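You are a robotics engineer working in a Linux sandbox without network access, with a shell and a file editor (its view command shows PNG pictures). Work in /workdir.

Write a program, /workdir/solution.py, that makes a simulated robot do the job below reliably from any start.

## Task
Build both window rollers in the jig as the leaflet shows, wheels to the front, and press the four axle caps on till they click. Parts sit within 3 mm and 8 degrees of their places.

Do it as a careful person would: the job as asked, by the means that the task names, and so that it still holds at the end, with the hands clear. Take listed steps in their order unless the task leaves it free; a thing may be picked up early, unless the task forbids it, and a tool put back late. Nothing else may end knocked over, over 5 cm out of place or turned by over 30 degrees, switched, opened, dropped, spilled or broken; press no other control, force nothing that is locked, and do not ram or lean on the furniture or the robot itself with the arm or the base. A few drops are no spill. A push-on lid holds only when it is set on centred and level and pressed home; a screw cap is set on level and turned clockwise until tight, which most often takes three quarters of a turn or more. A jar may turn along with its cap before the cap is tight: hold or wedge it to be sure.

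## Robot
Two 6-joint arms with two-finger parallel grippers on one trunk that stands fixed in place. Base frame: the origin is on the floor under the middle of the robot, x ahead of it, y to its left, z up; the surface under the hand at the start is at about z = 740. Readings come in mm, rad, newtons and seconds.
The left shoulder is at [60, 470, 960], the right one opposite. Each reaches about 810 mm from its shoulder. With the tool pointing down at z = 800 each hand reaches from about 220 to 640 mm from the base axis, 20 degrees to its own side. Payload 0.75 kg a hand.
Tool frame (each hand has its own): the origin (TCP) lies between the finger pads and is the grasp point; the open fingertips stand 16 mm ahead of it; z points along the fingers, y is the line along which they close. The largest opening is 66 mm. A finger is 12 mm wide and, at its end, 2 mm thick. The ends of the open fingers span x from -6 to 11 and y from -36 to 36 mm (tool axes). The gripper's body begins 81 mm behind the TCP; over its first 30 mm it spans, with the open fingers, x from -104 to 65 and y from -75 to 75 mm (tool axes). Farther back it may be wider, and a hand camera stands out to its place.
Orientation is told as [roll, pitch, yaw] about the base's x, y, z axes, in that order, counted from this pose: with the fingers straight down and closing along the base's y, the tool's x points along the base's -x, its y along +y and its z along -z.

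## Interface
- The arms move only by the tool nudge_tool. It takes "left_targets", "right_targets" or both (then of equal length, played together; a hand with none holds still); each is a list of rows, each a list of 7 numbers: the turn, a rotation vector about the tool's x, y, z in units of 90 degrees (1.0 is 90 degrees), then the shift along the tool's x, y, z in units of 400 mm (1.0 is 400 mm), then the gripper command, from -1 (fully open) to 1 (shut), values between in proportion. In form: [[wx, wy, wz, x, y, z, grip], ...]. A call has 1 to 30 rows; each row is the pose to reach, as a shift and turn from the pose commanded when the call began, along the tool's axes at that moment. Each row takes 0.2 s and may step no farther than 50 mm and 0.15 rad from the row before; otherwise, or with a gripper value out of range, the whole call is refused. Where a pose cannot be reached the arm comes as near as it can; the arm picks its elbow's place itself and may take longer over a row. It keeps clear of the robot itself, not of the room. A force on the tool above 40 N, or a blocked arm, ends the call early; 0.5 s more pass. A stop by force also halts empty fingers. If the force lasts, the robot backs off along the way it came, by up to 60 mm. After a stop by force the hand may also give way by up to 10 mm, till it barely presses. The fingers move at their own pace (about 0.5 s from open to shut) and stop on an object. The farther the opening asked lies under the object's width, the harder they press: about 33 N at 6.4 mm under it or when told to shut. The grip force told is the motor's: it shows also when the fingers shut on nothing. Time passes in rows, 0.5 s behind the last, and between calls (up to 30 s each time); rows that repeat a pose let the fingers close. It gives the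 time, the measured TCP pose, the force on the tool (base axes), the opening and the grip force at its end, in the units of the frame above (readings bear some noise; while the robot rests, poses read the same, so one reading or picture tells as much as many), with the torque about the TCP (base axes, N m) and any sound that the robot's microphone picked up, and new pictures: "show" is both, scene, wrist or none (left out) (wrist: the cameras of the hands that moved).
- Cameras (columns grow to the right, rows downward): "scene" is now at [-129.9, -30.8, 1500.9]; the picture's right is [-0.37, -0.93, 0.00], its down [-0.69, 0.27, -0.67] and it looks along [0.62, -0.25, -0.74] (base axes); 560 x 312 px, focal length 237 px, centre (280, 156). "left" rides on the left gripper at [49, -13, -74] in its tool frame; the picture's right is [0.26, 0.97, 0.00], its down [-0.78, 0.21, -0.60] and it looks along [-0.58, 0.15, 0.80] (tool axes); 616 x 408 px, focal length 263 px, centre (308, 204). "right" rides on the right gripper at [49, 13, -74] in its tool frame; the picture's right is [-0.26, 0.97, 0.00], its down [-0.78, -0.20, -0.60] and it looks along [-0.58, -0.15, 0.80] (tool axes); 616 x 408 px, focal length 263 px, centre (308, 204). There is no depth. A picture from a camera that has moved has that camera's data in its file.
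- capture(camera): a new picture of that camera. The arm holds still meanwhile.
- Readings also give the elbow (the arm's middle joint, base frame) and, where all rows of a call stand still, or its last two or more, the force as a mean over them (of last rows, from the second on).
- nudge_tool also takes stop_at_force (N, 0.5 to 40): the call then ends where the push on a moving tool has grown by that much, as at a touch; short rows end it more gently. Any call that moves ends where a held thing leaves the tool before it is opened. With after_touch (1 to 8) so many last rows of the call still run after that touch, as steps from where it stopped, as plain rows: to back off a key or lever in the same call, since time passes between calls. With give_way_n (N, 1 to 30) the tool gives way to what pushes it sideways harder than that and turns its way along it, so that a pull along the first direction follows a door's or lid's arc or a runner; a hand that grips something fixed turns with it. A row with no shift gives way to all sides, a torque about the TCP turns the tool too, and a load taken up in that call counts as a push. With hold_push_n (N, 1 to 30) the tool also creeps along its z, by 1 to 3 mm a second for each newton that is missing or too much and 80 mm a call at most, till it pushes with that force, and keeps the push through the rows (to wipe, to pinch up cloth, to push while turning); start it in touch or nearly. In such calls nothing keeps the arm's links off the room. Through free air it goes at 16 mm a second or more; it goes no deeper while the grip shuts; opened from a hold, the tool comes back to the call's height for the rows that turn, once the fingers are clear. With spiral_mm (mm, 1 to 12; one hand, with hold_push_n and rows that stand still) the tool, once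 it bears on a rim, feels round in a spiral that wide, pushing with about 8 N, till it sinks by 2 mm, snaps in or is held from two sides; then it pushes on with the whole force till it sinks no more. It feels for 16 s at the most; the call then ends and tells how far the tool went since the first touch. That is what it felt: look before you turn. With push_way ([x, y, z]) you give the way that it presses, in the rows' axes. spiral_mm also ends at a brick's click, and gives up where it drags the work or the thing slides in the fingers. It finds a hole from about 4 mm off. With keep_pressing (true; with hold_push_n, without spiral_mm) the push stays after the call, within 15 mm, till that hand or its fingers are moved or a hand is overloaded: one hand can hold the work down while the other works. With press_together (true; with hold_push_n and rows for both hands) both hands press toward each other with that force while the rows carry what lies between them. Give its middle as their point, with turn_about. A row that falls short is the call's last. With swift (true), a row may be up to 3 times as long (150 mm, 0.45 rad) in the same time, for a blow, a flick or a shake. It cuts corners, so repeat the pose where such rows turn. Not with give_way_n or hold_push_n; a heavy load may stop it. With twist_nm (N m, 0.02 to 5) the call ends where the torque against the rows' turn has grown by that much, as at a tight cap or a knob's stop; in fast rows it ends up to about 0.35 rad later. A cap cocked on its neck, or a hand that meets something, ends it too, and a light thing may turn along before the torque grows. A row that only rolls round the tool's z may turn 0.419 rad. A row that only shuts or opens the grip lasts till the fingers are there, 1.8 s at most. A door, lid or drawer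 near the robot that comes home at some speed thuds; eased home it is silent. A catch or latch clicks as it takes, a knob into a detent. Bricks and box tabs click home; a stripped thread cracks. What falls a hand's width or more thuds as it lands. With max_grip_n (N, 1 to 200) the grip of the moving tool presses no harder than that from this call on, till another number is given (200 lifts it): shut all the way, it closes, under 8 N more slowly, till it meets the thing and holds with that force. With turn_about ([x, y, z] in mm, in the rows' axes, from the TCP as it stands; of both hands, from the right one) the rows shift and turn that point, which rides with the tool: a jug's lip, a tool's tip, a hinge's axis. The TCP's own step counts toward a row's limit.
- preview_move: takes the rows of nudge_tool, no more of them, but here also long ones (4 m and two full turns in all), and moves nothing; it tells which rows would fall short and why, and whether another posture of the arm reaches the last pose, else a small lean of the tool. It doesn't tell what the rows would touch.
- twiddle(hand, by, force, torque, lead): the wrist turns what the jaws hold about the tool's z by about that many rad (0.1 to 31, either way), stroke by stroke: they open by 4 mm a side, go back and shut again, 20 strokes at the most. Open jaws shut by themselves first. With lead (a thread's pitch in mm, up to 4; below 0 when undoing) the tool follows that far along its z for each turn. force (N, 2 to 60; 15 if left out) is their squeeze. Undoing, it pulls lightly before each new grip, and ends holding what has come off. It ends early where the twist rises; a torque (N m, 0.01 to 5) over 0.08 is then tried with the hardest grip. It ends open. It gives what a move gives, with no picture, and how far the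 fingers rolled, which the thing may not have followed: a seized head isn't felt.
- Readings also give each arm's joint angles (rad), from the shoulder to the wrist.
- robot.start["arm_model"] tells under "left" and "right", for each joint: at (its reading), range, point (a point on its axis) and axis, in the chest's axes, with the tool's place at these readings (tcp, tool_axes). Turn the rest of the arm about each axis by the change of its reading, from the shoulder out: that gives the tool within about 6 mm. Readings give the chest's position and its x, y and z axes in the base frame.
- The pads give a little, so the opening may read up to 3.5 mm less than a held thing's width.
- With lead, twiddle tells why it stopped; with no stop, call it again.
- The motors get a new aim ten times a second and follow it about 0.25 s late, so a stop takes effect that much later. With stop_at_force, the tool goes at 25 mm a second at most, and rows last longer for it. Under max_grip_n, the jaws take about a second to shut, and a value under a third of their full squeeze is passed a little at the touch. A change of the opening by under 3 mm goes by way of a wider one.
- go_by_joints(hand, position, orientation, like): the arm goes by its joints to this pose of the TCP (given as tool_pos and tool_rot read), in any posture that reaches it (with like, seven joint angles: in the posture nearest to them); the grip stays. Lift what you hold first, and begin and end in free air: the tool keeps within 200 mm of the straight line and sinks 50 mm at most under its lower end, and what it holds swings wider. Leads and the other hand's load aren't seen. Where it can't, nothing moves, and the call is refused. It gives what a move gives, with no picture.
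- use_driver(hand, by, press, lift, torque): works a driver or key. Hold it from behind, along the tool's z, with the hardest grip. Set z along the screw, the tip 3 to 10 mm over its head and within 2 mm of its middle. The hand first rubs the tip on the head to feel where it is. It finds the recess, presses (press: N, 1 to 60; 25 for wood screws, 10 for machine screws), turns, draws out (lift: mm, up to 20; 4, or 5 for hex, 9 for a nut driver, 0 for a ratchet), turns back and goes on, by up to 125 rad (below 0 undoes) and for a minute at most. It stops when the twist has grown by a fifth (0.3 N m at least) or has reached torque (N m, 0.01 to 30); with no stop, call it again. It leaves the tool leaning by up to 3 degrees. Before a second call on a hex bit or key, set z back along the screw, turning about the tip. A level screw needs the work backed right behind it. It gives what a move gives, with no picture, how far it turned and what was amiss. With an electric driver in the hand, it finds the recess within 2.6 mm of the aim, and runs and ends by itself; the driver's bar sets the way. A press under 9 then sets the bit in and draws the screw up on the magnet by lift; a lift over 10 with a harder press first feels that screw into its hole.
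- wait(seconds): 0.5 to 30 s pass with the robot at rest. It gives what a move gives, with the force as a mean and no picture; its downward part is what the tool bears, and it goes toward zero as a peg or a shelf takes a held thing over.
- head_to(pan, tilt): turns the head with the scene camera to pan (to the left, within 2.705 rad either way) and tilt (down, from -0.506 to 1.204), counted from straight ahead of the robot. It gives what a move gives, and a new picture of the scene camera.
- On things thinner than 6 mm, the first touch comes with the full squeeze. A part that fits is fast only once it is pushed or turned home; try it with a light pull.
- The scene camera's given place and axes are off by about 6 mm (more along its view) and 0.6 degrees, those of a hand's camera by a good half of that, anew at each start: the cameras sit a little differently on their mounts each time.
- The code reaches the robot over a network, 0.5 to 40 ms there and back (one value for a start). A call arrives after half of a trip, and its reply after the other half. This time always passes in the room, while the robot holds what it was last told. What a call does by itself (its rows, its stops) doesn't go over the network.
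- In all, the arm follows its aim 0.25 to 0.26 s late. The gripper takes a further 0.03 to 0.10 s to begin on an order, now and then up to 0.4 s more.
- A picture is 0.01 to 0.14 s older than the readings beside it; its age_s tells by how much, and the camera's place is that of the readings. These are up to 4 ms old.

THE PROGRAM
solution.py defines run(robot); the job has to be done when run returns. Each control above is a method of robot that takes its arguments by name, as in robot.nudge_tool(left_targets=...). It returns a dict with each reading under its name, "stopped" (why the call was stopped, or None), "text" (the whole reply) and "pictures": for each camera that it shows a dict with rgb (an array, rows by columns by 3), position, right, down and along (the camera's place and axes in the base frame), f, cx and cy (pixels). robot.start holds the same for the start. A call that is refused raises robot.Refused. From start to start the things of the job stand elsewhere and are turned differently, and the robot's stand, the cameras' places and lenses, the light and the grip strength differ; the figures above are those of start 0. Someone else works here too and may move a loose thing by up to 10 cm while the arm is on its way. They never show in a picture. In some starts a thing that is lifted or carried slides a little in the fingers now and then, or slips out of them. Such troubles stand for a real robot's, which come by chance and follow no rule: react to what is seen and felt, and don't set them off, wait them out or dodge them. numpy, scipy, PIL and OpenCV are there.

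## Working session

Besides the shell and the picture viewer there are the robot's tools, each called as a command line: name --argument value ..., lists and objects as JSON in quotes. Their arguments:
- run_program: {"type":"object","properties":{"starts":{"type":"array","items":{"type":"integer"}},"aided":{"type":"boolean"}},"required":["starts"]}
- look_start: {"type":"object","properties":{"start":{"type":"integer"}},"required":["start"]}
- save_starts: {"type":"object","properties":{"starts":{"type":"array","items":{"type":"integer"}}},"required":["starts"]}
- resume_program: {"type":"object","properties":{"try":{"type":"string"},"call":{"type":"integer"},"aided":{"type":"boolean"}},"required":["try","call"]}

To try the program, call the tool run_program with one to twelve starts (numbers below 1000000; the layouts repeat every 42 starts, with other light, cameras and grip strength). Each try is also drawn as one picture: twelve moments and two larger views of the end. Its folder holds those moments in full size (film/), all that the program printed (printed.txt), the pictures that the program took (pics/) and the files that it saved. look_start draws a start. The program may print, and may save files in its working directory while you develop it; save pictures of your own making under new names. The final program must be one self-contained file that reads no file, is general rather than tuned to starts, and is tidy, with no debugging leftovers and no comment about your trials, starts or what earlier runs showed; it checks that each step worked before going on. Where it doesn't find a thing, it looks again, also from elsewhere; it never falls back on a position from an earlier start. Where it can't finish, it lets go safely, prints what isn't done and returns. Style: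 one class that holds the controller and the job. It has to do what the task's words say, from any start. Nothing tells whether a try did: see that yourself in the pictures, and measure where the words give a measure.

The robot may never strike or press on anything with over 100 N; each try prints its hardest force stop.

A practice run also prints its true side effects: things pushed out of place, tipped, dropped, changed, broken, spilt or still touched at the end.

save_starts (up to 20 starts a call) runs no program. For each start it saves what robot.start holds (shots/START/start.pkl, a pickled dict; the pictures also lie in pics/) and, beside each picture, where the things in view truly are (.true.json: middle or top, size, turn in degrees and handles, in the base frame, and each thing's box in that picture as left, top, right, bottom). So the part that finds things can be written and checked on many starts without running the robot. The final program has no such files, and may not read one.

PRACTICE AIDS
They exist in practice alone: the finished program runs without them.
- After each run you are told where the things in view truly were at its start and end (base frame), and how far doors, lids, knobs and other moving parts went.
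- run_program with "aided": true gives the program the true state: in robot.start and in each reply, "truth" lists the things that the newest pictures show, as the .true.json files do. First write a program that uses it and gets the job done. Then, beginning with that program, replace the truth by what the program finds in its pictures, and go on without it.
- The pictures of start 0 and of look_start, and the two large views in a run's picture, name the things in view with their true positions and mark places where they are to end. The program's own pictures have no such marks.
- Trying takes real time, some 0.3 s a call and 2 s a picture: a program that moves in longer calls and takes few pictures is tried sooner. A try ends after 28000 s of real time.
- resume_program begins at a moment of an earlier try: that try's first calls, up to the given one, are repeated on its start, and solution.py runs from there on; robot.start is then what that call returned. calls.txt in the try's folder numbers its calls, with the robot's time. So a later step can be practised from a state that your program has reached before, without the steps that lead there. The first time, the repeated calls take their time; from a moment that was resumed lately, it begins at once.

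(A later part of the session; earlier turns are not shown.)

```bash
cd /workdir && cat src/plan.py
```

```text
def bench_shape():
    """What stands tall around the jig, in its axes: the leaning leaflets and the kit of the next work place."""
    shape = new_shape()
    for z in range(0, 290, 6):
        for y in ((-300, 218), (400, 850)):
            add_box(shape, (98 + 0.36 * z, 260), y, (z, z + 6))
    for x, y in ((-45, 358), (-97, 443), (30, 426)):
        add_post(shape, x, y, 30, (0, 127))
    add_box(shape, (-225, -145), (412, 450), (0, 142))
    add_box(shape, (-240, 96), (470, 850), (0, 60))
    return sampled(shape)


def grips(x, y, low, touch, azimuths, width, opening, cost=0.0):
    """Ways to pinch a part at (x, y): the fingertips' middle at the height touch, their corners not under low."""
    ways = []
    for azimuth in np.radians(azimuths):
        for lean in np.radians([5, 15, 25, 33, 39, 43, 46]):
            rot, middle = leaning(azimuth, lean), np.array([x, y, max(touch, low + 4.9 * np.sin(lean))])
            ways.append(SimpleNamespace(pose=frame(rot, middle - rot @ TIP), width=width, opening=opening,
                                        cost=cost + (lean - 0.4) ** 2 + 0.5 * ramp(lean, 0.68, 0.8)))
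    return ways


TIP = np.array([3.55, 0.0, 16.2])
BENCH, BENCH_AREA = bench_shape(), ((-242, 245), (-293, 410))
KINDS = {
    'housing': SimpleNamespace(
        on='jig', seats=[flat(x, 0, 16.5, -np.pi / 2) for x in (34, -34)], entry=7.4, release=0, turns=1,
        grips=grips(0, 12.75, 6.6, 9, (0, 180), 4.5, 13)
        + grips(52.15, 0, 8.5, 10, (90, 270), 7.7, 14, 1.5) + grips(-52.15, 0, 8.5, 10, (90, 270), 7.7, 14, 1.5)),
    'wheel': SimpleNamespace(
        on='housing', seats=[flat(x, -7, 4.1) for x in (-31, 31)], entry=21.9, release=10.5, turns=24,
        grips=grips(0, 0, 1.8, 4.3, [0], 29.6, 40)),
    'spacer': SimpleNamespace(
        on='housing', seats=[flat(0, -3.2, 4.1)], entry=8.4, release=6, turns=2,
        grips=grips(0, 0, 5.3, 0, [0], 20.8, 31) + grips(0, 0, 5.3, 0, [90], 24.6, 35)
        + grips(0, 0, 5, 0, (49.8, 130.2), 32.2, 42, 1.5)),
    'plate': SimpleNamespace(
        on='housing', seats=[flat(0, 0, 14.6)], entry=11.4, release=0, turns=1,
        grips=grips(0, 4, 6.5, 9, (0, 180), 3.1, 14) + grips(0, 4, 7, 11, (90, 270), 24, 35, 0.5)
        + grips(0, 4, 7, 11, (78, 102, 258, 282), 24, 35, 1.0) + grips(0, 4, 7, 11, (69, 111, 249, 291), 23.5, 35, 2.0)),
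    'cap': SimpleNamespace(
        on='housing', seats=[flat(x, -7, 16.9) for x in (-31, 31)], entry=9.1, release=0, turns=24,
        grips=grips(0, 0, 3, 5.5, [0], 13.9, 25)),
}


def finger_points(opening):
    """Points all over both fingers, in tool axes."""
    low, high = finger_corners(0)[:2].reshape(2, 2, 4, 3).transpose(1, 0, 2, 3)
    cuts = [low[0] + share * (high[0] - low[0]) for share in (0, 0.08, 0.17, 0.28, 0.4, 0.6, 0.8, 1)] + [high[1]]
    points = np.concatenate([np.concatenate([cut, (cut + cut[[1, 3, 0, 2]]) / 2]) for cut in cuts])
    points = points + np.multiply.outer(opening, [[0, 0.5, 0]])
    return np.concatenate([points, points * [1, -1, 1]], -2)


def body_points(hand, q, tool):
    """Points on the gripper's rail, bracket, camera and wrist, and under the forearm."""
    own = [(x, y, z) for x, z in ((-25, -81), (25, -81), (-35, -111)) for y in np.linspace(-75, 75, 9)]
    own += [(x, y, z) for x, z in ((-104, -97), (-85, -94), (-65, -90), (65, -68), (80, -110)) for y in (-28, 0, 28)]
    own += [(x, y, z) for x, y in ((-38, 0), (38, 0), (0, -38), (0, 38)) for z in (-140, -170, -200, -230)]
    _, points, axes = forward(hand, q)
    forearm = [points[..., 3, :] + share * (points[..., 2, :] - points[..., 3, :]) + side * axes[..., 1, :] - 40 * UP
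               for share in (0, 0.1, 0.2, 0.35) for side in (-25, 0, 25)]
    return np.concatenate([apply(tool, np.array(own, float)), np.stack(forearm, -2)], -2)


def relief(placed):
    """Maps of the height over the bench, with everything widened by 1, by 4 and by 11 mm."""
    heights, pieces = np.zeros((1000, 1800), np.float32), []
    heights[:190] = 100
    for shape, pose in placed:
        pieces += [apply(pose, np.stack(np.meshgrid(*box.T), -1).reshape(-1, 3)) for box in shape.boxes]
        pieces += [apply(pose, np.array([(x + radius * np.cos(a), y + radius * np.sin(a), z)
                                         for a in np.arange(16) * np.pi / 8 for z in ends]))
                   for x, y, radius, *ends in shape.posts]
    for piece in sorted(pieces, key=lambda piece: piece[:, 2].max()):
        outline = cv2.convexHull((piece[:, 1::-1] + (900, 0)).round().astype(np.int32))
        cv2.fillConvexPoly(heights, outline, piece[:, 2].max() - TABLE)
    return [cv2.dilate(heights, cv2.getStructuringElement(cv2.MORPH_ELLIPSE, (size, size))) for size in (3, 9, 23)]


def clearance(heights, points):
    """How far the lowest of each set of points stays above a height map."""
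    return (points[..., 2] - TABLE - lookup(heights, points[..., 1::-1] + (900, 0))).min(-1)


def awkwardness(q):
    """A cost for a posture, which grows toward the joints' limits and is endless beyond them."""
    within = ((q > (-2.6, -1.6, 0.43, -1.9, 0.28, -2.92)) & (q < (2.6, 1.2, 2.7, 1.9, 2.08, 2.92))).all(-1)
    cost = 1.5 * ramp(q[..., 1], 1.05, 1.2) ** 2 + ramp(-q[..., 4], -0.6, -0.28) ** 2 + 0.4 * q[..., 3] ** 2
    return np.where(within, cost + ramp(np.abs(q[..., 5]), 2.6, 2.92) + ramp(q[..., 4], 1.8, 2.08), np.inf)


def overlaps(thing, other):
    """Whether the other thing's middle lies within this thing's footprint."""
    return (np.abs((np.linalg.inv(thing.pose) @ other.pose)[:2, 3]) < thing.shape.points[:, :2].max(0) - 1).all()


def best_way_round(view, kind, pose, doubt):
    """The best fit of a part that stands on the bench near this pose, whichever way round."""
    shape, turns, axes = SHAPES[kind], KINDS[kind].turns, np.kron(np.eye(2), view.back[:3, :3])
    spread = axes @ np.diag([doubt] * 3 + [0.01, 0.01, 1.3 * doubt / shape.radius if turns <= 2 else 0.001]) ** 2 @ axes.T
    fits = [match(view, shape, view.back @ pose @ flat(0, 0, 0, yaw), spread) for yaw in (0, np.pi / turns)[:1 + (turns <= 2)]]
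    return max(filter(None, fits), key=lambda fit: fit.score, default=None)
```

```bash
cd /workdir && sed -n 1,340p src/job.py
```

```text
SLACK = np.array([0.7, 0.7, 0.7, 0.0035, 0.0035, 0.0035])
ARM_SPREAD = np.r_[np.radians([1, 0.8, 0.8, 3, 2.5, 2.5]), 5, 4, 3, SLACK, 2.6, 2.6, 5, 0.005, 0.005, 0.005]
STIFFNESS = np.array([43.0, 265.0, 227.0, 10.0, 37.0, 10.4])
MOUNT = {hand: frame(Rotation.from_matrix([[side * 0.2559, -0.7757, -0.5769], [0.9667, side * 0.2053, side * 0.1528],
                                           [0, -0.5967, 0.8024]]).as_matrix(), [48.56, -side * 12.9, -73.5])
         for hand, side in zip(HANDS, (1, -1))}
WIDE, CARRY = 66.0, 66.0
OUTLOOKS = (((0, 30), (-160, 60), (-170, 250), (-50, 210), (90, 290)), ((0, -20), (-160, -20), (-160, -180), (-10, -180)))


class Mishap(Exception):
    """A step did not work out; the hand is to be freed and the step planned anew."""


class RollerBuilder:
    """Builds both rollers, with one Kalman filter over the arms' errors and the poses of all things."""

    def __init__(self, robot):
        self.robot, self.reading, self.heard = robot, robot.start, ''
        self.arms = [SimpleNamespace(name=hand, slot=slice(21 * k, 21 * k + 21), error=np.zeros(21), aim=None,
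                                     opening=WIDE, load=None, play=np.zeros((2, 6)), seen_from=np.zeros(6), parked=False)
                     for k, hand in enumerate(HANDS)]
        self.spread = np.diag(np.tile(ARM_SPREAD, 2) ** 2)
        self.things, self.jig = [], None

    # What is believed about the arms and the things.

    def joints(self, arm):
        return read_joints(self.reading, arm.name)

    def tool(self, arm, q=None):
        """Where the tool truly is at these joint readings."""
        pose = forward(arm.name, (self.joints(arm) if q is None else q) + arm.error[:6])[0]
        return shifted(pose, arm.error[9:15] + np.r_[arm.error[6:9], 0, 0, 0])

    def joints_for(self, arm, pose):
        return inverse(arm.name, shifted(pose, -arm.error[9:15] - np.r_[arm.error[6:9], 0, 0, 0])) - arm.error[:6]

    def mount(self, arm):
        return MOUNT[arm.name] @ frame(turn(arm.error[18:]), arm.error[15:18])

    def new_thing(self, kind, shape, pose, spread, holder=None):
        size = len(self.spread)
        self.spread = np.pad(self.spread, (0, 6))
        thing = SimpleNamespace(kind=kind, shape=shape, slot=slice(size, size + 6), seat=None, misses=0, score=0.0)
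        self.believe(thing, pose, spread, holder)
        return thing

    def believe(self, thing, pose, spread, holder=None, on=None):
        """Starts afresh with a thing's pose: in the tool's axes if it has a holder, tied to the thing it is on."""
        thing.pose, thing.holder = pose, holder
        tie = lever(pose[:3, 3] - on.pose[:3, 3]) if on else np.zeros((6, 6))
        self.spread[thing.slot] = tie @ self.spread[(on or thing).slot]
        self.spread[:, thing.slot] = self.spread[:, (on or thing).slot] @ tie.T
        self.loosen(thing, spread)

    def loosen(self, thing, spread):
        self.spread[thing.slot, thing.slot] += np.diag(np.square(spread))

    def expect(self, arm, thing):
        """A thing's pose in the camera's axes, and how it changes with everything that is uncertain."""
        slopes, own, eye = np.zeros((6, len(self.spread))), np.zeros((6, 21)), self.mount(arm)
        if not thing.holder:
            q, point = self.joints(arm), thing.pose[:3, 3]
            tool = self.tool(arm, q)
            eye = tool @ eye
            own[:, :15] = np.c_[jacobian(arm.name, q + arm.error[:6], point), np.eye(6, 3), lever(point - tool[:3, 3])]
        pose, back = np.linalg.inv(eye) @ thing.pose, np.kron(np.eye(2), eye[:3, :3].T)
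        slopes[:, thing.slot], slopes[:, arm.slot] = back, -back @ own - np.pad(lever(pose[:3, 3]), ((0, 0), (15, 0)))
        return pose, slopes

    def sight(self, arm, view, thing, search=True):
        """Matches a thing in a picture; the fit tells whether it is good."""
        pose, slopes = self.expect(arm, thing)
        spread = slopes @ self.spread @ slopes.T + np.diag(np.repeat([0.1, 0.0015], 3) ** 2)
        others = []
        for other in self.things:
            place = view.back @ other.pose if not other.holder else np.linalg.inv(self.mount(arm)) @ other.pose
            aside = np.linalg.norm(np.cross(place[:3, 3], pose[:3, 3])) / np.linalg.norm(pose[:3, 3])
            if other is not thing and other is not self.jig and aside < thing.shape.radius + other.shape.radius + 10:
                others.append((other.shape, place))
        if search:
            fit = match(view, thing.shape, pose, spread, others, thing.kind != 'fingers')
        else:
            fit = refine(view, thing.shape, pose, spread, np.zeros(6), others)
        if fit:
            fit.slopes, fit.expected, fit.share = slopes, spread, len(fit.edges.own) / fit.edges.total
            fit.good = fit.score > 0.38 and fit.surprise < 6
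        return fit

    def learn(self, fit):
        gain = self.spread @ fit.slopes.T @ np.linalg.inv(fit.expected)
        self.spread = self.spread - gain @ (fit.expected - fit.spread) @ gain.T
        self.spread = (self.spread + self.spread.T) / 2
        step = gain @ fit.twist
        for arm in self.arms:
            arm.error = arm.error + step[arm.slot]
        for thing in self.things:
            thing.pose = shifted(thing.pose, step[thing.slot])

    def picture(self, arm):
        """A new picture of the hand's camera; what was learnt about the last posture alone fades."""
        self.drive(arm, [arm.aim], show='wrist')
        view, q = prepare(self.reading['pictures'][arm.name]), self.joints(arm)
        view.mask = finger_mask(view, self.mount(arm), self.reading[arm.name + '_grip_width'])
        kept = 0.99 * np.exp(-np.linalg.norm((q - arm.seen_from) * (2, 2, 2, 1, 1, 1)) / 1.5)
        slack = slice(arm.slot.start + 9, arm.slot.start + 15)
        arm.error[9:15] *= kept
        self.spread[slack] *= kept
        self.spread[:, slack] *= kept
        self.spread[slack, slack] += np.diag((1 - kept ** 2) * SLACK ** 2)
        arm.seen_from = q
        view.back = np.linalg.inv(self.tool(arm) @ self.mount(arm))
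        return view

    def look(self, arm, view=None):
        """Matches all things near the camera, the large ones first, and looks for those that are missing."""
        view = view or self.picture(arm)
        for thing in sorted(self.things, key=lambda thing: (bool(thing.holder), -thing.shape.radius)):
            thing.score = 0.0
            near = thing.holder or np.linalg.norm((view.back @ thing.pose)[:3, 3]) < (560 if thing is self.jig else 450)
            fit = near and self.sight(arm, view, thing)
            if fit and fit.good:
                self.learn(fit)
                thing.misses, thing.score = 0, fit.score
            elif fit and fit.share > 0.6:
                thing.misses += 1
        self.things = [thing for thing in self.things if thing.misses < 2 or not self.is_loose(thing)]
        view.back = np.linalg.inv(self.tool(arm) @ self.mount(arm))
        self.discover(arm, view, [kind for kind in KINDS if self.missing(kind)])
        for thing in sorted(filter(self.is_loose, self.things), key=lambda thing: (thing.shape.radius, thing.score)):
            if any(other is not thing and not other.holder and overlaps(other, thing) for other in self.things):
                self.forget(thing)
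        return view

    def forget(self, thing):
        self.things = [other for other in self.things if other is not thing]

    def is_loose(self, thing):
        return thing is not self.jig and not thing.seat and not thing.holder

    def missing(self, kind):
        return sum(thing.kind == kind for thing in self.things) < (4 if kind in ('wheel', 'cap') else 2)

    def discover(self, arm, view, kinds, cell=1.5):
        """Adds the parts of these kinds that the picture shows where nothing was known to be."""
        if not kinds:
            return
        (near, far), (right, left) = BENCH_AREA
        grid = np.moveaxis(np.mgrid[near:far:cell, right:left:cell, 5:6], 0, -1)[:, :, 0]
        places, eye = apply(self.jig.pose, grid), np.linalg.inv(view.back @ self.jig.pose)[:3, 3]
        points = apply(view.back, places)
        pixels = project(view, points)
        usable = (points[..., 2] > 20) & (pixels > 0).all(-1) & (pixels < view.size - 1).all(-1)
        usable &= ~lookup(view.mask, pixels) & (np.linalg.norm(points, axis=-1) < min(560, 2.2 * eye[2]))
        usable[usable] = ~covered(BENCH, eye, grid[usable], 0)
        for kind in kinds:
            usable &= lookup(self.reliefs()[1], places[..., 1::-1] + (900, 0)) == 0
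            if usable.sum() < 1000:
                return
            turns, radius = KINDS[kind].turns, SHAPES[kind].radius
            yaws = np.arange(0, np.pi, max(0.13, 5 / radius)) if turns <= 2 else [0.0]
            for cell_at, yaw in patches(view, pixels, usable, kind, cell, yaws):
                fit = best_way_round(view, kind, flat(*places[cell_at][:2], TABLE, yaw), 3.0)
                if fit and fit.score > 0.53 and len(fit.edges.own) > 0.65 * fit.edges.total:
                    self.add(arm, view, kind, fit)

    def add(self, arm, view, kind, fit):
        """Takes a thing that was found standing on the bench into the filter."""
        pose, eye = np.linalg.inv(view.back) @ fit.pose, np.linalg.inv(view.back)[:3, 3]
        place = eye + (pose[:3, 3] - eye) * (TABLE - eye[2]) / (pose[2, 3] - eye[2])
        turning = 0.001 if kind in ('wheel', 'cap') else 0.1
        thing = self.new_thing(kind, SHAPES[kind], flat(*place, yaw_of(pose)), [30, 30, 0.1, 0.001, 0.001, turning])
        self.things.append(thing)
        fit = self.sight(arm, view, thing, search=False)
        if fit and fit.good:
            self.learn(fit)
            thing.score = fit.score
            view.back = np.linalg.inv(self.tool(arm) @ self.mount(arm))
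        else:
            self.forget(thing)

    def reliefs(self, without=None):
        placed = [(thing.shape, thing.pose) for thing in self.things if not thing.holder and thing is not without]
        return relief(placed + [(BENCH, self.jig.pose if self.jig else flat(470, -100, TABLE))])

    # Moving the arms.

    def call(self, name, **arguments):
        self.reading = getattr(self.robot, name)(**arguments)
        self.heard += self.reading['text']

    def sync(self, arm, q):
        """Goes by the joints, after which the arm's aim is known exactly."""
        pose, like = forward(arm.name, q)[0], np.insert(q * SENSE[arm.name], 2, 0)
        self.call('go_by_joints', hand=arm.name, position=pose[:3, 3].tolist(), like=like.tolist(),
                  orientation=Rotation.from_matrix(pose[:3, :3] @ DOWN).as_euler('xyz').tolist())
        arm.aim = q

    def drive(self, arm, aims, **options):
        """Sends joint aims as rows."""
        for first in range(0, len(aims), 20):
            batch = np.array(aims[first:first + 20])
            steps = np.linalg.inv(forward(arm.name, arm.aim)[0]) @ forward(arm.name, batch)[0]
            rows = np.c_[turn_of(steps[:, :3, :3]) / (np.pi / 2), steps[:, :3, 3] / 400,
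                         np.full(len(batch), 1 - 2 * arm.opening / WIDE)]
            self.call('nudge_tool', **{arm.name + '_targets': rows.tolist()}, **options)
            arm.aim = batch[-1]
            if self.reading['stopped'] or 'out of reach' in self.reading['text']:
                arm.aim = self.joints(arm)
                raise Mishap('the %s arm was stopped: %s' % (arm.name, self.reading['stopped'] or 'out of reach'))

    def glide(self, arm, aims, pace=40.0):
        """Eases the aim along a path of joint aims, at up to pace millimetres a row."""
        aims = np.vstack([arm.aim, aims])
        poses = forward(arm.name, aims)[0]
        shifts = np.linalg.norm(np.diff(poses[:, :3, 3], axis=0), axis=1) / pace
        turns = np.linalg.norm(turn_of(poses[1:, :3, :3] @ np.swapaxes(poses[:-1, :3, :3], 1, 2)), axis=1) / 0.125
        length = np.r_[0, np.cumsum(np.max([shifts, turns, np.abs(np.diff(aims, axis=0)).max(1) / 0.2], 0) + 1e-9)]
        count = int(length[-1]) + 4
        speeds = np.minimum(1, 0.4 * np.arange(1, count + 1)) * np.r_[np.ones(count - 3), 0.6, 0.25, 0.05]
        marks = np.r_[np.cumsum(speeds) / speeds.sum(), 1] * length[-1]
        self.drive(arm, np.stack([np.interp(marks, length, column) for column in aims.T], 1))

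    def follow(self, arm, path, pace=40.0, free=True):
        """Leads the joints' readings along a path, aiming past it by what friction holds back."""
        ahead, back = friction_lag(arm.name, path[1:])
        ways, lag = np.diff(path, axis=0), path[0] - arm.aim
        lags = np.where(ways > 1e-6, ahead + arm.play[0], np.where(ways < -1e-6, back + arm.play[1], lag))
        self.glide(arm, np.stack([path[:-1] - lags, path[1:] - lags], 1).reshape(-1, 6), pace)
        if free:
            surprise = np.clip(self.joints(arm) - path[-1], -0.008, 0.008) * (0.8, 0.8, 0.8, 0.3, 0.3, 0.3)
            arm.play = np.clip(arm.play + surprise * [ways[-1] > 1e-6, ways[-1] < -1e-6], -0.02, 0.02)

    def slide(self, arm, point, goal, wrist=None, pace=15.0, free=True):
        """Takes a point of the tool straight to a goal with the three large joints, while the wrist goes to its angles."""
        q = self.joints(arm)
        start, path = apply(self.tool(arm, q), point[None])[0], [q]
        count = 1 + int(np.linalg.norm(goal - start) / 12)
        for share in np.arange(1, count + 1) / count:
            q = np.r_[q[:3], path[0][3:] + (0 if wrist is None else share * (wrist - path[0][3:]))]
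            for _ in range(3):
                now = apply(self.tool(arm, q), point[None])[0]
                slopes = jacobian(arm.name, q + arm.error[:6], now)[:3, :3]
                q = q + np.r_[np.linalg.solve(slopes, start + share * (goal - start) - now), 0, 0, 0]
            path.append(q)
        if not 0.3 < q[2] < 3:
            raise Mishap('the %s arm cannot reach' % arm.name)
        self.follow(arm, np.array(path), pace, free)

    def poise(self, arm, goal, height, point=TIP, level_at=None):
        """Brings the tool over a pose, turned so that it will have that pose's axes at the height level_at."""
        wrist = self.joints_for(arm, raised(goal, height if level_at is None else level_at))[3:]
        if not np.isfinite(wrist).all():
            raise Mishap('the %s arm cannot reach' % arm.name)
        self.slide(arm, point, apply(goal, point[None])[0] + height * UP, wrist)

    def rise(self, arm, height):
        """Lifts the fingertips straight to this height over the bench."""
        tool = self.tool(arm)
        tip = apply(tool, TIP[None])[0]
        lift = TABLE + height - tip[2]
        wrist = self.joints_for(arm, raised(tool, lift))[3:]
        if lift > 1:
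            self.slide(arm, TIP, tip + lift * UP, wrist if np.isfinite(wrist).all() else None, free=False)

    def set_opening(self, arm, opening):
        arm.opening = min(opening, WIDE)
        self.drive(arm, [arm.aim] * 3)
        return self.reading[arm.name + '_grip_width']

    def routes(self, arm, goal):
        """Joint paths to a posture, low ones first; those that keep a load level come before the others."""
        start, share = self.joints(arm), np.linspace(0, 1, 41)
        first, last = self.tool(arm, start), self.tool(arm, goal)
        swing = np.arctan2(last[1, 1], last[0, 1]) - np.arctan2(first[1, 1], first[0, 1])
        bump = np.minimum(1, 1.6 * np.sin(np.pi * share))
        for lift in (0, 30, 70, 130, 200):
            for angle in swing + np.array([0, -2, 2]) * np.pi:
                rest = turn_of(about(2, -angle) @ last[:3, :3] @ first[:3, :3].T)
                rots = about(2, share * angle) @ Rotation.from_rotvec(np.outer(share, rest)).as_matrix() @ first[:3, :3]
                line = first[:3, 3] + np.outer(share, last[:3, 3] - first[:3, 3])
                path = self.joints_for(arm, raised(frame(rots, line), lift * bump))
                if np.isfinite(awkwardness(path[1:-1])).all() and np.abs(np.diff(path, axis=0)).max() < 0.3:
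                    yield path
            yield start + np.outer(share, goal - start) - np.outer(bump * lift / 550, [0, 1, 0, 0, 0, 0])

    def fly(self, arm, goal, parking=False):
        """Moves to a posture by the first route that is clear, after the other arm has made room."""
        for other in self.arms:
            if other is not arm and not other.parked and not parking:
                self.park(other)
        heights, best = self.reliefs()[2], (np.inf, None)
        own = finger_points(self.reading[arm.name + '_grip_width'])
        if arm.load:
            own = np.vstack([own, apply(arm.load.pose, arm.load.shape.points[::5])])
        for path in self.routes(arm, goal):
            tools = self.tool(arm, path)
            gaps = clearance(heights, np.concatenate([apply(tools, own), body_points(arm.name, path, tools)], 1))
            best = min(best, ((gaps < 10).sum(), path), key=lambda item: item[0])
            if not best[0]:
                break
        if best[0] > 5:
            raise Mishap('no clear way for the %s arm' % arm.name)
        arm.parked = parking
        self.follow(arm, best[1])

    def park(self, arm):
        rest = inverse(arm.name, frame(DOWN, SHOULDER[arm.name] + (270, 0, 70)))
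        self.fly(arm, np.r_[rest[:5], np.clip(self.joints(arm)[5], -2, 2)], parking=True)

    # Planning.

    def costs(self, arm, kind, poses, maps, seated=False):
        """For each pose of a part and each of its grips: the least cost over the part's symmetry, and that tool pose."""
        facts = KINDS[kind]
        spins = flat(0, 0, 0, np.arange(facts.turns) * 2 * np.pi / facts.turns)
        tools = poses[:, None, None] @ spins @ np.array([grip.pose for grip in facts.grips])[:, None]
        openings = np.array([grip.width + 5 if seated else grip.opening for grip in facts.grips])
        q = self.joints_for(arm, tools)
        cost = np.maximum(awkwardness(q), awkwardness(self.joints_for(arm, raised(tools, 60))))
        for some in np.array_split(np.argwhere(np.isfinite(cost)), 1 + cost.size // 8000):
            at = tuple(some.T)
            fingers = apply(tools[at], finger_points(openings[at[1]]))
            body = np.concatenate([body_points(arm.name, q[at], tools[at]),
                                   apply(raised(tools[at], 30), finger_points(WIDE)[::3])], 1)
            clear = (clearance(maps[0], fingers) > 0) & (clearance(maps[1], body) > 5)
            close = 0.5 * (clearance(maps[1], fingers) < 0) + 1.5 * (clearance(maps[2], body) < 9)
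            cost[at] += np.where(clear, close, np.inf)
        best = cost.argmin(2)
        return cost.min(2), np.take_along_axis(tools, best[..., None, None, None], 2)[:, :, 0]

    def free_spots(self, part, maps):
        """Poses on the bench where a part can be put down to be taken anew."""
        turns = KINDS[part.kind].turns
        x, y, yaw = np.mgrid[-195:50:30, -225:260:30, 0:2 * np.pi / turns:np.pi / 6].reshape(3, -1)
        spots = self.jig.pose @ flat(x, y, 0, yaw)
        points = apply(spots, part.shape.points[::4] * (1, 1, 0))
```

```bash
cd /workdir && sed -n 340,640p src/job.py; cat dev/hooks.py dev/logw.py dev/lg.py dev/only.py dev/exp1.py
```

```text
        points = apply(spots, part.shape.points[::4] * (1, 1, 0))
        on_bench = (points[..., :2] - self.jig.pose[:2, 3] > np.array(BENCH_AREA)[:, 0] + 22).all((1, 2))
        return spots[on_bench & (clearance(maps[2], points) > -2)]

    def plan(self, kind, parts, seats):
        """The cheapest next move of a part: straight to a seat, or to a spot from which it can get there."""
        facts, maps, plans = KINDS[kind], self.reliefs(), []
        extra = np.array([grip.cost for grip in facts.grips])
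        sources = np.array([part.pose for part in parts])
        goals = raised(np.array([seat.on.pose @ seat.pose for seat in seats]), facts.release)
        takes = [self.costs(arm, kind, sources, maps) for arm in self.arms]
        puts = [self.costs(arm, kind, goals, maps, True) for arm in self.arms]

        def consider(cost, number, part, grip, tool, seat, goal):
            arm = self.arms[number]
            plans.append(SimpleNamespace(cost=cost + 0.3 * (arm.parked), arm=arm, part=parts[part], seat=seat,
                                         grip=facts.grips[grip], goal=goal, put=tool,
                                         take=np.linalg.inv(sources[part]) @ takes[number][1][part, grip]))

        for number in (0, 1):
            total = takes[number][0][:, None] + puts[number][0] + extra
            part, seat, grip = np.unravel_index(total.argmin(), total.shape)
            consider(total.min(), number, part, grip, puts[number][1][seat, grip], seats[seat], goals[seat])
        for part in range(len(parts)) if min(plan.cost for plan in plans) > 2.5 else ():
            maps = self.reliefs(parts[part])
            spots = self.free_spots(parts[part], maps)
            stops = [self.costs(arm, kind, spots, maps) for arm in self.arms]
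            onward = np.min([(stop[0] + put[0].min(0) + extra).min(1) for stop, put in zip(stops, puts)], 0)
            for number in (0, 1):
                total = takes[number][0][part] + stops[number][0] + extra + np.minimum(onward, 20)[:, None] + 1.5
                spot, grip = np.unravel_index(total.argmin(), total.shape)
                consider(total.min(), number, part, grip, stops[number][1][spot, grip], None, spots[spot])
        best = min(plans, key=lambda plan: plan.cost)
        if not np.isfinite(best.cost):
            raise Mishap('no way to take a %s' % kind)
        return best

    # Finding the jig and the parts.

    def look_at(self, arm, point, distance):
        """Takes a picture of a point from about that far beyond the fingers, in the handiest posture."""
        rots = leaning(*np.mgrid[0:2 * np.pi:np.pi / 12, 0.1:0.75:0.1].reshape(2, -1))
        tools = frame(rots, point - distance * rots[..., 2])
        q = self.joints_for(arm, tools)
        cost = awkwardness(q) + 0.3 * np.abs(q - self.joints(arm)).sum(1) + 4 * (1 + rots[:, 2, 2])
        q, tools, cost = (each[np.isfinite(cost)] for each in (q, tools, cost))
        points = np.concatenate([apply(tools, finger_points(WIDE)), body_points(arm.name, q, tools)], 1)
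        cost[clearance(self.reliefs()[2], points) < 25] = np.inf
        if not np.isfinite(cost).any():
            return None
        arm.opening = WIDE
        self.fly(arm, q[cost.argmin()])
        return self.picture(arm)

    def calibrate(self, arm, view):
        """Finds the camera's place on the hand from how it sees the open fingers."""
        fingers = self.new_thing('fingers', finger_shape(WIDE), np.eye(4), [0.2, 0.2, 0.3, 0.002, 0.002, 0.002], arm)
        fit = self.sight(arm, view, fingers)
        if fit and fit.good:
            self.learn(fit)
            view.mask = finger_mask(view, self.mount(arm), WIDE)
            view.back = np.linalg.inv(self.tool(arm) @ self.mount(arm))

    def find_jig(self, arm, view):
        fits = []
        for x, y in np.mgrid[450:650:70, -140:150:70].reshape(2, -1).T:
            axes = np.kron(np.eye(2), view.back[:3, :3])
            spread = axes @ np.diag([18, 18, 10, 0.05, 0.05, 0.06]) ** 2 @ axes.T
            fits.append(match(view, SHAPES['jig'], view.back @ flat(x, y, TABLE), spread))
        fit = max((fit for fit in fits if fit and len(fit.edges.own) > 0.5 * fit.edges.total),
                  key=lambda fit: fit.score, default=None)
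        if fit and fit.score > 0.45:
            found = np.linalg.inv(view.back) @ fit.pose
            jig = self.new_thing('jig', SHAPES['jig'], flat(*found[:2, 3], TABLE, yaw_of(found)), [8, 8, 0.1, 0.001, 0.001, 0.05])
            fit = self.sight(arm, view, jig)
            if fit and fit.good:
                self.jig, self.things = jig, [jig]
                self.learn(fit)

    def survey(self):
        """Finds the jig, brings both cameras into agreement with it, and finds the parts."""
        for arm in self.arms:
            self.sync(arm, self.joints(arm))
        for arm, x, y in [(arm, x, y) for x, y in ((560, 20), (510, -70), (510, 70)) for arm in self.arms]:
            view = not self.jig and self.look_at(arm, np.array([x, y, TABLE]), 290)
            if view:
                self.calibrate(arm, view)
                self.find_jig(arm, view)
        if not self.jig:
            raise Mishap('the jig was not found')
        for arm, spots in zip(self.arms, OUTLOOKS):
            for x, y in spots:
                view = self.look_at(arm, self.jig.pose[:3, 3] + (x, y, 0), 220)
                if view:
                    self.calibrate(arm, view)
                    self.look(arm, view)

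    def search(self, kind, near):
        """Looks over the bench, first around a place, until no part of a kind is missing."""
        spots = sorted((self.jig.pose[:3, 3] + (x, y, 0) for side in OUTLOOKS for x, y in side),
                       key=lambda spot: np.linalg.norm(spot - near))
        for spot, distance in [(near * (1, 1, 0) + TABLE * UP, 200)] + [(spot, far) for far in (150, 230) for spot in spots]:
            if not self.missing(kind):
                return
            for arm in sorted(self.arms, key=lambda arm: np.linalg.norm(spot - SHOULDER[arm.name]) + 150 * arm.parked):
                view = self.look_at(arm, spot, distance)
                if view:
                    self.look(arm, view)
                    break

    # Taking a part and putting it down.

    def miss(self, arm, goal, height, point):
        return apply(goal, point[None])[0] + height * UP - apply(self.tool(arm), point[None])[0]

    def home(self, arm, goal, height, point, tolerance):
        """Steps with the large joints until a point of the tool stands at that height over its goal."""
        for _ in range(6):
            miss = self.miss(arm, goal, height, point)
            if np.hypot(*miss[:2]) < tolerance and abs(miss[2]) < 1.2:
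                return
            self.slide(arm, point, apply(goal, point[None])[0] + height * UP)

    def confirm(self, arm, part):
        """Looks at a loose part before it is taken, and makes sure which way round it lies."""
        view = self.look(arm)
        fit = best_way_round(view, part.kind, part.pose, 1.0)
        if not part.score or not fit or abs(yaw_of(np.linalg.inv(view.back @ part.pose) @ fit.pose)) > 1:
            self.forget(part)
            self.discover(arm, view, [part.kind])
            raise Mishap('a %s is not where it was seen' % part.kind)

    def pick(self, plan):
        arm, part, grip = plan.arm, plan.part, plan.grip
        arm.opening = WIDE
        self.fly(arm, self.joints_for(arm, raised(part.pose @ plan.take, CARRY)))
        self.confirm(arm, part)
        self.poise(arm, part.pose @ plan.take, 32)
        self.confirm(arm, part)
        self.set_opening(arm, grip.opening)
        goal = part.pose @ plan.take
        self.poise(arm, goal, 15, level_at=0)
        self.home(arm, goal, 13, TIP, 0.7)
        self.slide(arm, TIP, apply(goal, TIP[None])[0], pace=8, free=False)
        if self.miss(arm, goal, 0, TIP)[2] < -0.7:
            self.slide(arm, TIP, apply(goal, TIP[None])[0], pace=8, free=False)
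        if np.abs(self.miss(arm, goal, 0, TIP)).max() > 2.5:
            raise Mishap('the fingers did not get down to the %s' % part.kind)
        width = self.set_opening(arm, 0)
        if not max(grip.width - 4.5, 0.4) < width < grip.width + 2:
            self.set_opening(arm, grip.opening)
            raise Mishap('the %s is not in the fingers' % part.kind)
        held = np.linalg.inv(self.tool(arm)) @ part.pose
        held[1, 3] -= apply(held @ plan.take, TIP[None])[0, 1]
        self.believe(part, held, [0.8, 0.4, 0.6, 0.02, 0.03, 0.03], arm)
        arm.load, arm.width = part, width
        self.rise(arm, 40)
        self.look_holding(arm)

    def look_holding(self, arm):
        """Looks at the load and what lies under it; a load that has slid in the fingers is sought anew."""
        load = arm.load
        self.loosen(load, [0.3, 0.1, 0.3, 0.005, 0.01, 0.005])
        view = self.look(arm)
        if self.reading[arm.name + '_grip_width'] < arm.width - min(2, arm.width / 2):
            raise Mishap('the %s slipped out' % load.kind)
        if not load.score:
            self.loosen(load, [2.5, 0.5, 2.5, 0.05, 0.15, 0.05])
            self.look(arm, view)
        if not load.score:
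            raise Mishap('the %s cannot be seen in the fingers' % load.kind)

    def goal_of(self, plan):
        """The tool's pose with its load at the target, as both are believed to be now."""
        target, held = plan.seat.on.pose @ plan.seat.pose if plan.seat else plan.goal, plan.part.pose
        step = 2 * np.pi / KINDS[plan.part.kind].turns
        spin = step * np.round(yaw_of(np.linalg.inv(target) @ plan.put @ held) / step)
        return target @ flat(0, 0, 0, spin) @ np.linalg.inv(held)

    def align(self, plan, entry):
        """Brings the load to just over its entry, by sight."""
        arm, part = plan.arm, plan.part
        for attempt in range(4):
            self.poise(arm, self.goal_of(plan), entry + 11, part.pose[:3, 3], entry)
            self.look_holding(arm)
            wrist = self.joints_for(arm, raised(self.goal_of(plan), entry))[3:]
            if np.abs(wrist - self.joints(arm)[3:]).max() < max(0.5 / part.shape.radius, 0.01):
                break
        self.home(arm, self.goal_of(plan), entry + 6, part.pose[:3, 3], 0.8)
        self.look_holding(arm)
        self.home(arm, self.goal_of(plan), entry + 2.5, part.pose[:3, 3], 0.3)

    def lower(self, plan, height):
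        """Lowers the load toward a height over its target, and tells at which height it has come to rest."""
        goal, point = self.goal_of(plan), plan.part.pose[:3, 3]
        self.slide(plan.arm, point, apply(goal, point[None])[0] + height * UP, pace=4, free=False)
        return -self.miss(plan.arm, goal, 0, point)[2]

    def press(self, arm, point, forces):
        """Presses straight down with a point of the tool, harder and harder until something clicks."""
        q, rest, self.heard = self.joints(arm), arm.aim, ''
        give = -jacobian(arm.name, q + arm.error[:6], apply(self.tool(arm), point[None])[0])[2] / 1000 / STIFFNESS
        for force in forces:
            self.glide(arm, [rest + force * give], 6)
            if 'click' in self.heard:
                break
        self.glide(arm, [rest], 15)
        return 'click' in self.heard

    def release(self, plan):
        arm, part = plan.arm, plan.part
        self.set_opening(arm, plan.grip.width + 5)
        arm.load = None
        if plan.seat:
            self.believe(part, self.tool(arm) @ part.pose, np.zeros(6))
            self.believe(part, self.seated_pose(part, plan.seat), [0.7, 0.7, 2.5, 0.04, 0.04, 0.02], on=plan.seat.on)
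        else:
            pose = self.tool(arm) @ part.pose
            self.believe(part, flat(*pose[:2, 3], TABLE, yaw_of(pose)), [1.5, 1.5, 0.1, 0.001, 0.001, 0.03])
        part.seat = plan.seat
        self.rise(arm, CARRY)
        self.set_opening(arm, WIDE)
        self.look(arm)

    def seated_pose(self, part, seat):
        step, target = 2 * np.pi / KINDS[part.kind].turns, seat.on.pose @ seat.pose
        return target @ flat(0, 0, 0, step * np.round(yaw_of(np.linalg.inv(target) @ part.pose) / step))

    def place(self, plan):
        arm, part, facts = plan.arm, plan.part, KINDS[plan.part.kind]
        self.rise(arm, CARRY)
        goal = self.goal_of(plan)
        self.fly(arm, self.joints_for(arm, raised(plan.put, TABLE + CARRY + 8 - apply(plan.put, TIP[None])[0, 2])))
        self.look_holding(arm)
        if not plan.seat:
            self.poise(arm, self.goal_of(plan), 12, part.pose[:3, 3], 0)
            self.lower(plan, -2)
            return self.release(plan)
        for attempt in range(4):
            self.align(plan, facts.entry)
            if part.kind == 'cap':
                if self.lower(plan, facts.entry - 5) < facts.entry - 1.5 and self.press(arm, part.pose[:3, 3], range(6, 37, 6)):
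                    break
            elif self.lower(plan, max(facts.entry - 6, facts.release - 2)) < facts.entry - 1.5 \
                    and self.lower(plan, facts.release - 1.5) < facts.release + 1.2:
                break
        else:
            raise Mishap('the %s does not go in' % part.kind)
        self.release(plan)
        self.check_seat(part)

    def check_seat(self, part):
        gap = twist_between(self.seated_pose(part, part.seat), part.pose)
        if not part.score or np.abs(gap[:3]).max() > 1.6 or np.abs(gap[3:]).max() > 0.08:
            raise Mishap('the %s does not sit right' % part.kind)
        pose = flat(*part.pose[:2, 3], part.pose[2, 3] - gap[2], yaw_of(part.pose))
        self.believe(part, pose, [0.3, 0.3, 0.1, 0.001, 0.001, 0.005], on=part.seat.on)

    def free_hand(self, arm):
        """After a mishap: gets the hand up and open, and its aim known."""
        if arm.load:
            self.forget(arm.load)
            arm.load = None
        self.set_opening(arm, self.reading[arm.name + '_grip_width'] + 6)
        self.rise(arm, CARRY)
        self.set_opening(arm, WIDE)
        self.sync(arm, self.joints(arm))

    def fill(self, kind):
        """One step of the leaflet: a part of this kind goes to each of its seats."""
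        facts = KINDS[kind]
        seats = [SimpleNamespace(on=thing, pose=pose) for thing in self.things if thing.kind == facts.on for pose in facts.seats]
        near, mishaps = self.jig.pose[:3, 3], 0
        for attempt in range(5 * len(seats)):
            empty = [seat for seat in seats if not any(thing.seat is seat for thing in self.things)]
            if not empty or mishaps > 2:
                break
            self.search(kind, near)
            parts = [thing for thing in self.things if thing.kind == kind and self.is_loose(thing)]
            if not parts:
                break
            plan = self.plan(kind, parts, empty)
            near = plan.part.pose[:3, 3]
            try:
                self.pick(plan)
                self.place(plan)
            except Mishap as mishap:
                print('Trying again:', mishap)
                mishaps += 1
                self.free_hand(plan.arm)

    def build(self):
        self.survey()
        for kind in KINDS:
            self.fill(kind)
        for arm in self.arms:
            self.park(arm)


def run(robot):
    RollerBuilder(robot).build()


import sys as _sys, time as _time
_T = open('trace.txt', 'w'); _D = [0]; _N = [0]; _LOG = [None]
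np.set_printoptions(suppress=True, precision=2, linewidth=200)


def _say(*a):
    print('%4d' % _N[0], ' ' * _D[0] + ' '.join(map(str, a)), file=_T, flush=True)


def _wrap(name, before=None, after=None):
    f = getattr(RollerBuilder, name, None)
    if f is None: return
    def g(s, *a, **k):
        if before: before(s, *a, **k)
        _D[0] += 1
        try: r = f(s, *a, **k)
        except Mishap as e:
            if not hasattr(e, 'said'): _say('MISHAP', name, e); e.said = 1
            raise
        finally: _D[0] -= 1
        if after: after(s, r, *a, **k)
        return r
    setattr(RollerBuilder, name, g)


def _p(pose): return np.r_[pose[:3, 3], np.degrees(yaw_of(pose))].round(1)
def _call(s, r, name, **k):
    _N[0] += 1
    for l in s.reading['text'].split('\n'):
        if not l.startswith(('left', 'right', 'clock', 'chest', 'head')) and l.strip() and 'picture' not in l[:30]: _say('TEXT', l[:160])
def _sight(s, fit, arm, view, thing, search=True):
    if fit: view.__dict__.setdefault('fits', []).append((thing.kind, bool(thing.holder), fit.good, fit.score, fit.share, fit.surprise, fit.pose, fit.twist, fit.edges.pixels.astype(np.float32)))
def _look(s, r, arm, view=None):
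    fits = r.__dict__.pop('fits', [])
    _say('look', arm.name[0], *['%s%s%s%.2f/%.1f/%.0f' % (k[:2], '*' * h, '=' if g else '!', sc, sh, su) for k, h, g, sc, sh, su, *_ in fits if h or not g or k in ('jig', 'housing', 'fingers')], 'n', len(s.things))
    if arm.load: _say(' held', arm.load.pose[:3, 3], 'tilt', np.degrees(turn_of((s.tool(arm) @ arm.load.pose)[:3, :3] @ about(2, -yaw_of(s.tool(arm) @ arm.load.pose)))[:2]), 'w', s.reading[arm.name + '_grip_width'])
    s.robot._put('look', {}, dict(n=_N[0], hand=arm.name, fits=fits, back=r.back, mount=s.mount(arm), error=arm.error, tool=s.tool(arm), width=s.reading[arm.name + '_grip_width'],
                                  things=[(t.kind, t.holder and t.holder.name, t.pose, bool(t.seat)) for t in s.things]))
def _plan(s, p, kind, *a):
    gi = [g is p.grip for g in KINDS[kind].grips].index(True)
    _say('PLAN', kind, p.arm.name, 'grip %d.%d' % divmod(gi, 7), 'cost %.1f' % p.cost, _p(p.part.pose), '->', _p(p.goal), 'seat' if p.seat else 'HOP', 'clock', s.reading['clock'], 'cpu %.0f' % _time.process_time())
def _slide0(s, arm, *a, **k): s._q0 = s.joints(arm); s._a0 = arm.aim
def _slide(s, r, arm, point, goal, wrist=None, *a, **k):
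    q = s.joints(arm)
    _say('slide', 'err', (apply(s.tool(arm), point[None])[0] - goal), 'z %.1f' % (goal[2] - TABLE), 'dq', (1000 * (q - s._q0)).round().astype(int), 'da', (1000 * (arm.aim - s._a0)).round().astype(int), 'lag', (1000 * (q - arm.aim)).round().astype(int))
_wrap('call', None, _call); _wrap('sight', None, _sight); _wrap('look', None, _look); _wrap('plan', None, _plan); _wrap('slide', _slide0, _slide)
_wrap('survey', None, lambda s, r: [_say('thing', t.kind, _p(t.pose)) for t in s.things] + [_say(a.name, np.degrees(a.error[:6]), a.error[6:9], a.error[15:18]) for a in s.arms])
_wrap('set_opening', None, lambda s, r, arm, o: _say('open', o, r))
_wrap('lower', None, lambda s, r, plan, h, *a, **k: _say('lower to %.1f got %.1f' % (h, r), s.reading[plan.arm.name + '_contact_force']))
_wrap('fly', None, lambda s, r, arm, goal, *a, **k: _say('fly', arm.name, goal, 'err', (1000 * (s.joints(arm) - goal)).round().astype(int)))
_wrap('press', lambda s, *a, **k: _say('press'), lambda s, r, *a, **k: _say('pressed', r))
_wrap('glide', None, lambda s, r, arm, aims, *a, **k: len(aims) == 1 and _say('glide', s.tool(arm)[:3, 3], s.reading[arm.name + '_contact_force'], (1000 * (s.joints(arm) - arm.aim)).round().astype(int)))
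_wrap('check_seat', lambda s, part, *a, **k: _say('SEAT', part.kind, twist_between(s.seated_pose(part, part.seat), part.pose) * [1, 1, 1, 57, 57, 57], '%.2f' % part.score))
for _n in ('pick', 'place', 'align', 'search', 'free_hand', 'release', 'confirm', 'inspect', 'tamp'): _wrap(_n, lambda s, *a, _n=_n, **k: _say(_n))


import pickle as _pickle, time as _time


class _Logged:
    def __init__(s, robot):
        s._r = robot; s.start = robot.start; s.Refused = robot.Refused
        s._f = open('log.pkl', 'wb'); s._t = _time.time(); s._put('start', {}, robot.start)
    def _put(s, name, k, o):
        o = dict(o)
        if o.get('pictures'):
            o['pictures'] = {c: {**p, 'rgb': cv2.imencode('.png', p['rgb'])[1]} for c, p in o['pictures'].items()}
        o['real'] = _time.time() - s._t; o['cpu'] = _time.process_time()
        _pickle.dump((name, k, o), s._f); s._f.flush()
    def __getattr__(s, name):
        def call(**k):
            o = getattr(s._r, name)(**k); s._put(name, k, o); return o
        return call


_run = run


def run(robot):
    import signal, faulthandler
    limit = globals().get('_LIMIT', 1500)
    def late(*a): raise SystemError('watchdog')
    try:
        signal.signal(signal.SIGALRM, late); signal.alarm(limit)
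    except ValueError: pass
    faulthandler.dump_traceback_later(limit + 30, exit=True, file=open('hang.txt', 'w'))
    _run(_Logged(robot))
    signal.alarm(0); faulthandler.cancel_dump_traceback_later()
import pickle,cv2,numpy as np,glob,os
np.set_printoptions(suppress=True,precision=3,linewidth=170)
def load(run):
    L=[]
    with open(f'runs/{run}/log.pkl','rb') as f:
        while True:
            try: L.append(pickle.load(f))
            except (EOFError,pickle.UnpicklingError): return L
def dec(p):
    if p['rgb'].ndim<3: p={**p,'rgb':cv2.imdecode(p['rgb'],1)}
    return p
def crop(im,x0,y0,x1,y1,k=4,gamma=1):
    c=im[y0:y1,x0:x1]
    if gamma!=1: c=(255*(c/255.)**gamma).astype(np.uint8)
    return cv2.resize(c,None,fx=k,fy=k,interpolation=cv2.INTER_CUBIC)
from sheet import sheet


_LIMIT = 600
def _build(self):
    self.survey(); self.fill('housing')
RollerBuilder.build = _build


_LIMIT = 900
def _build(s):
    arm = s.arms[0]; mode = {159: 0}.get(int(s.robot.start['left_tool_pos'][1]), None)
    mode = _MODES[min(_MODES, key=lambda y: abs(y - s.robot.start["left_tool_pos"][1]))]
    for a in s.arms: s.sync(a, s.joints(a))
    q = np.array([-0.95, 0.72, 0.8, 0.21, 1.23, 2.31]); s.fly(arm, q); s.sync(arm, q)
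    steps = []
    for j, d, n in ((0, 2, 4), (0, -2, 5), (2, 3, 6), (2, -3, 10), (1, 3, 8), (4, 2, 7), (4, -2, 8), (3, 3, 5), (3, -3, 5)):
        steps += [np.eye(6)[j] * d] * n
    steps += [np.array([0, -35, 15, 0, 0, 0.]), np.array([0, 35, -15, 0, 0, 0.])] * 3 + [np.array([0, 15, -10, 0, 0, 0.])] * 3
    for d in steps:
        q = q + d / 1000; q0 = s.joints(arm)
        if mode == 0: s.sync(arm, q)
        elif mode == 1: s.glide(arm, [q])
        else: s.drive(arm, [q])
        _say('STEP', d.astype(int), 'dq', (1000 * (s.joints(arm) - q0)).round(1), 'lag', (1000 * (s.joints(arm) - q)).round(1), s.reading['clock'])
RollerBuilder.build = _build
_MODES = {184.4: 0, 149.4: 1, 138.1: 2}
```

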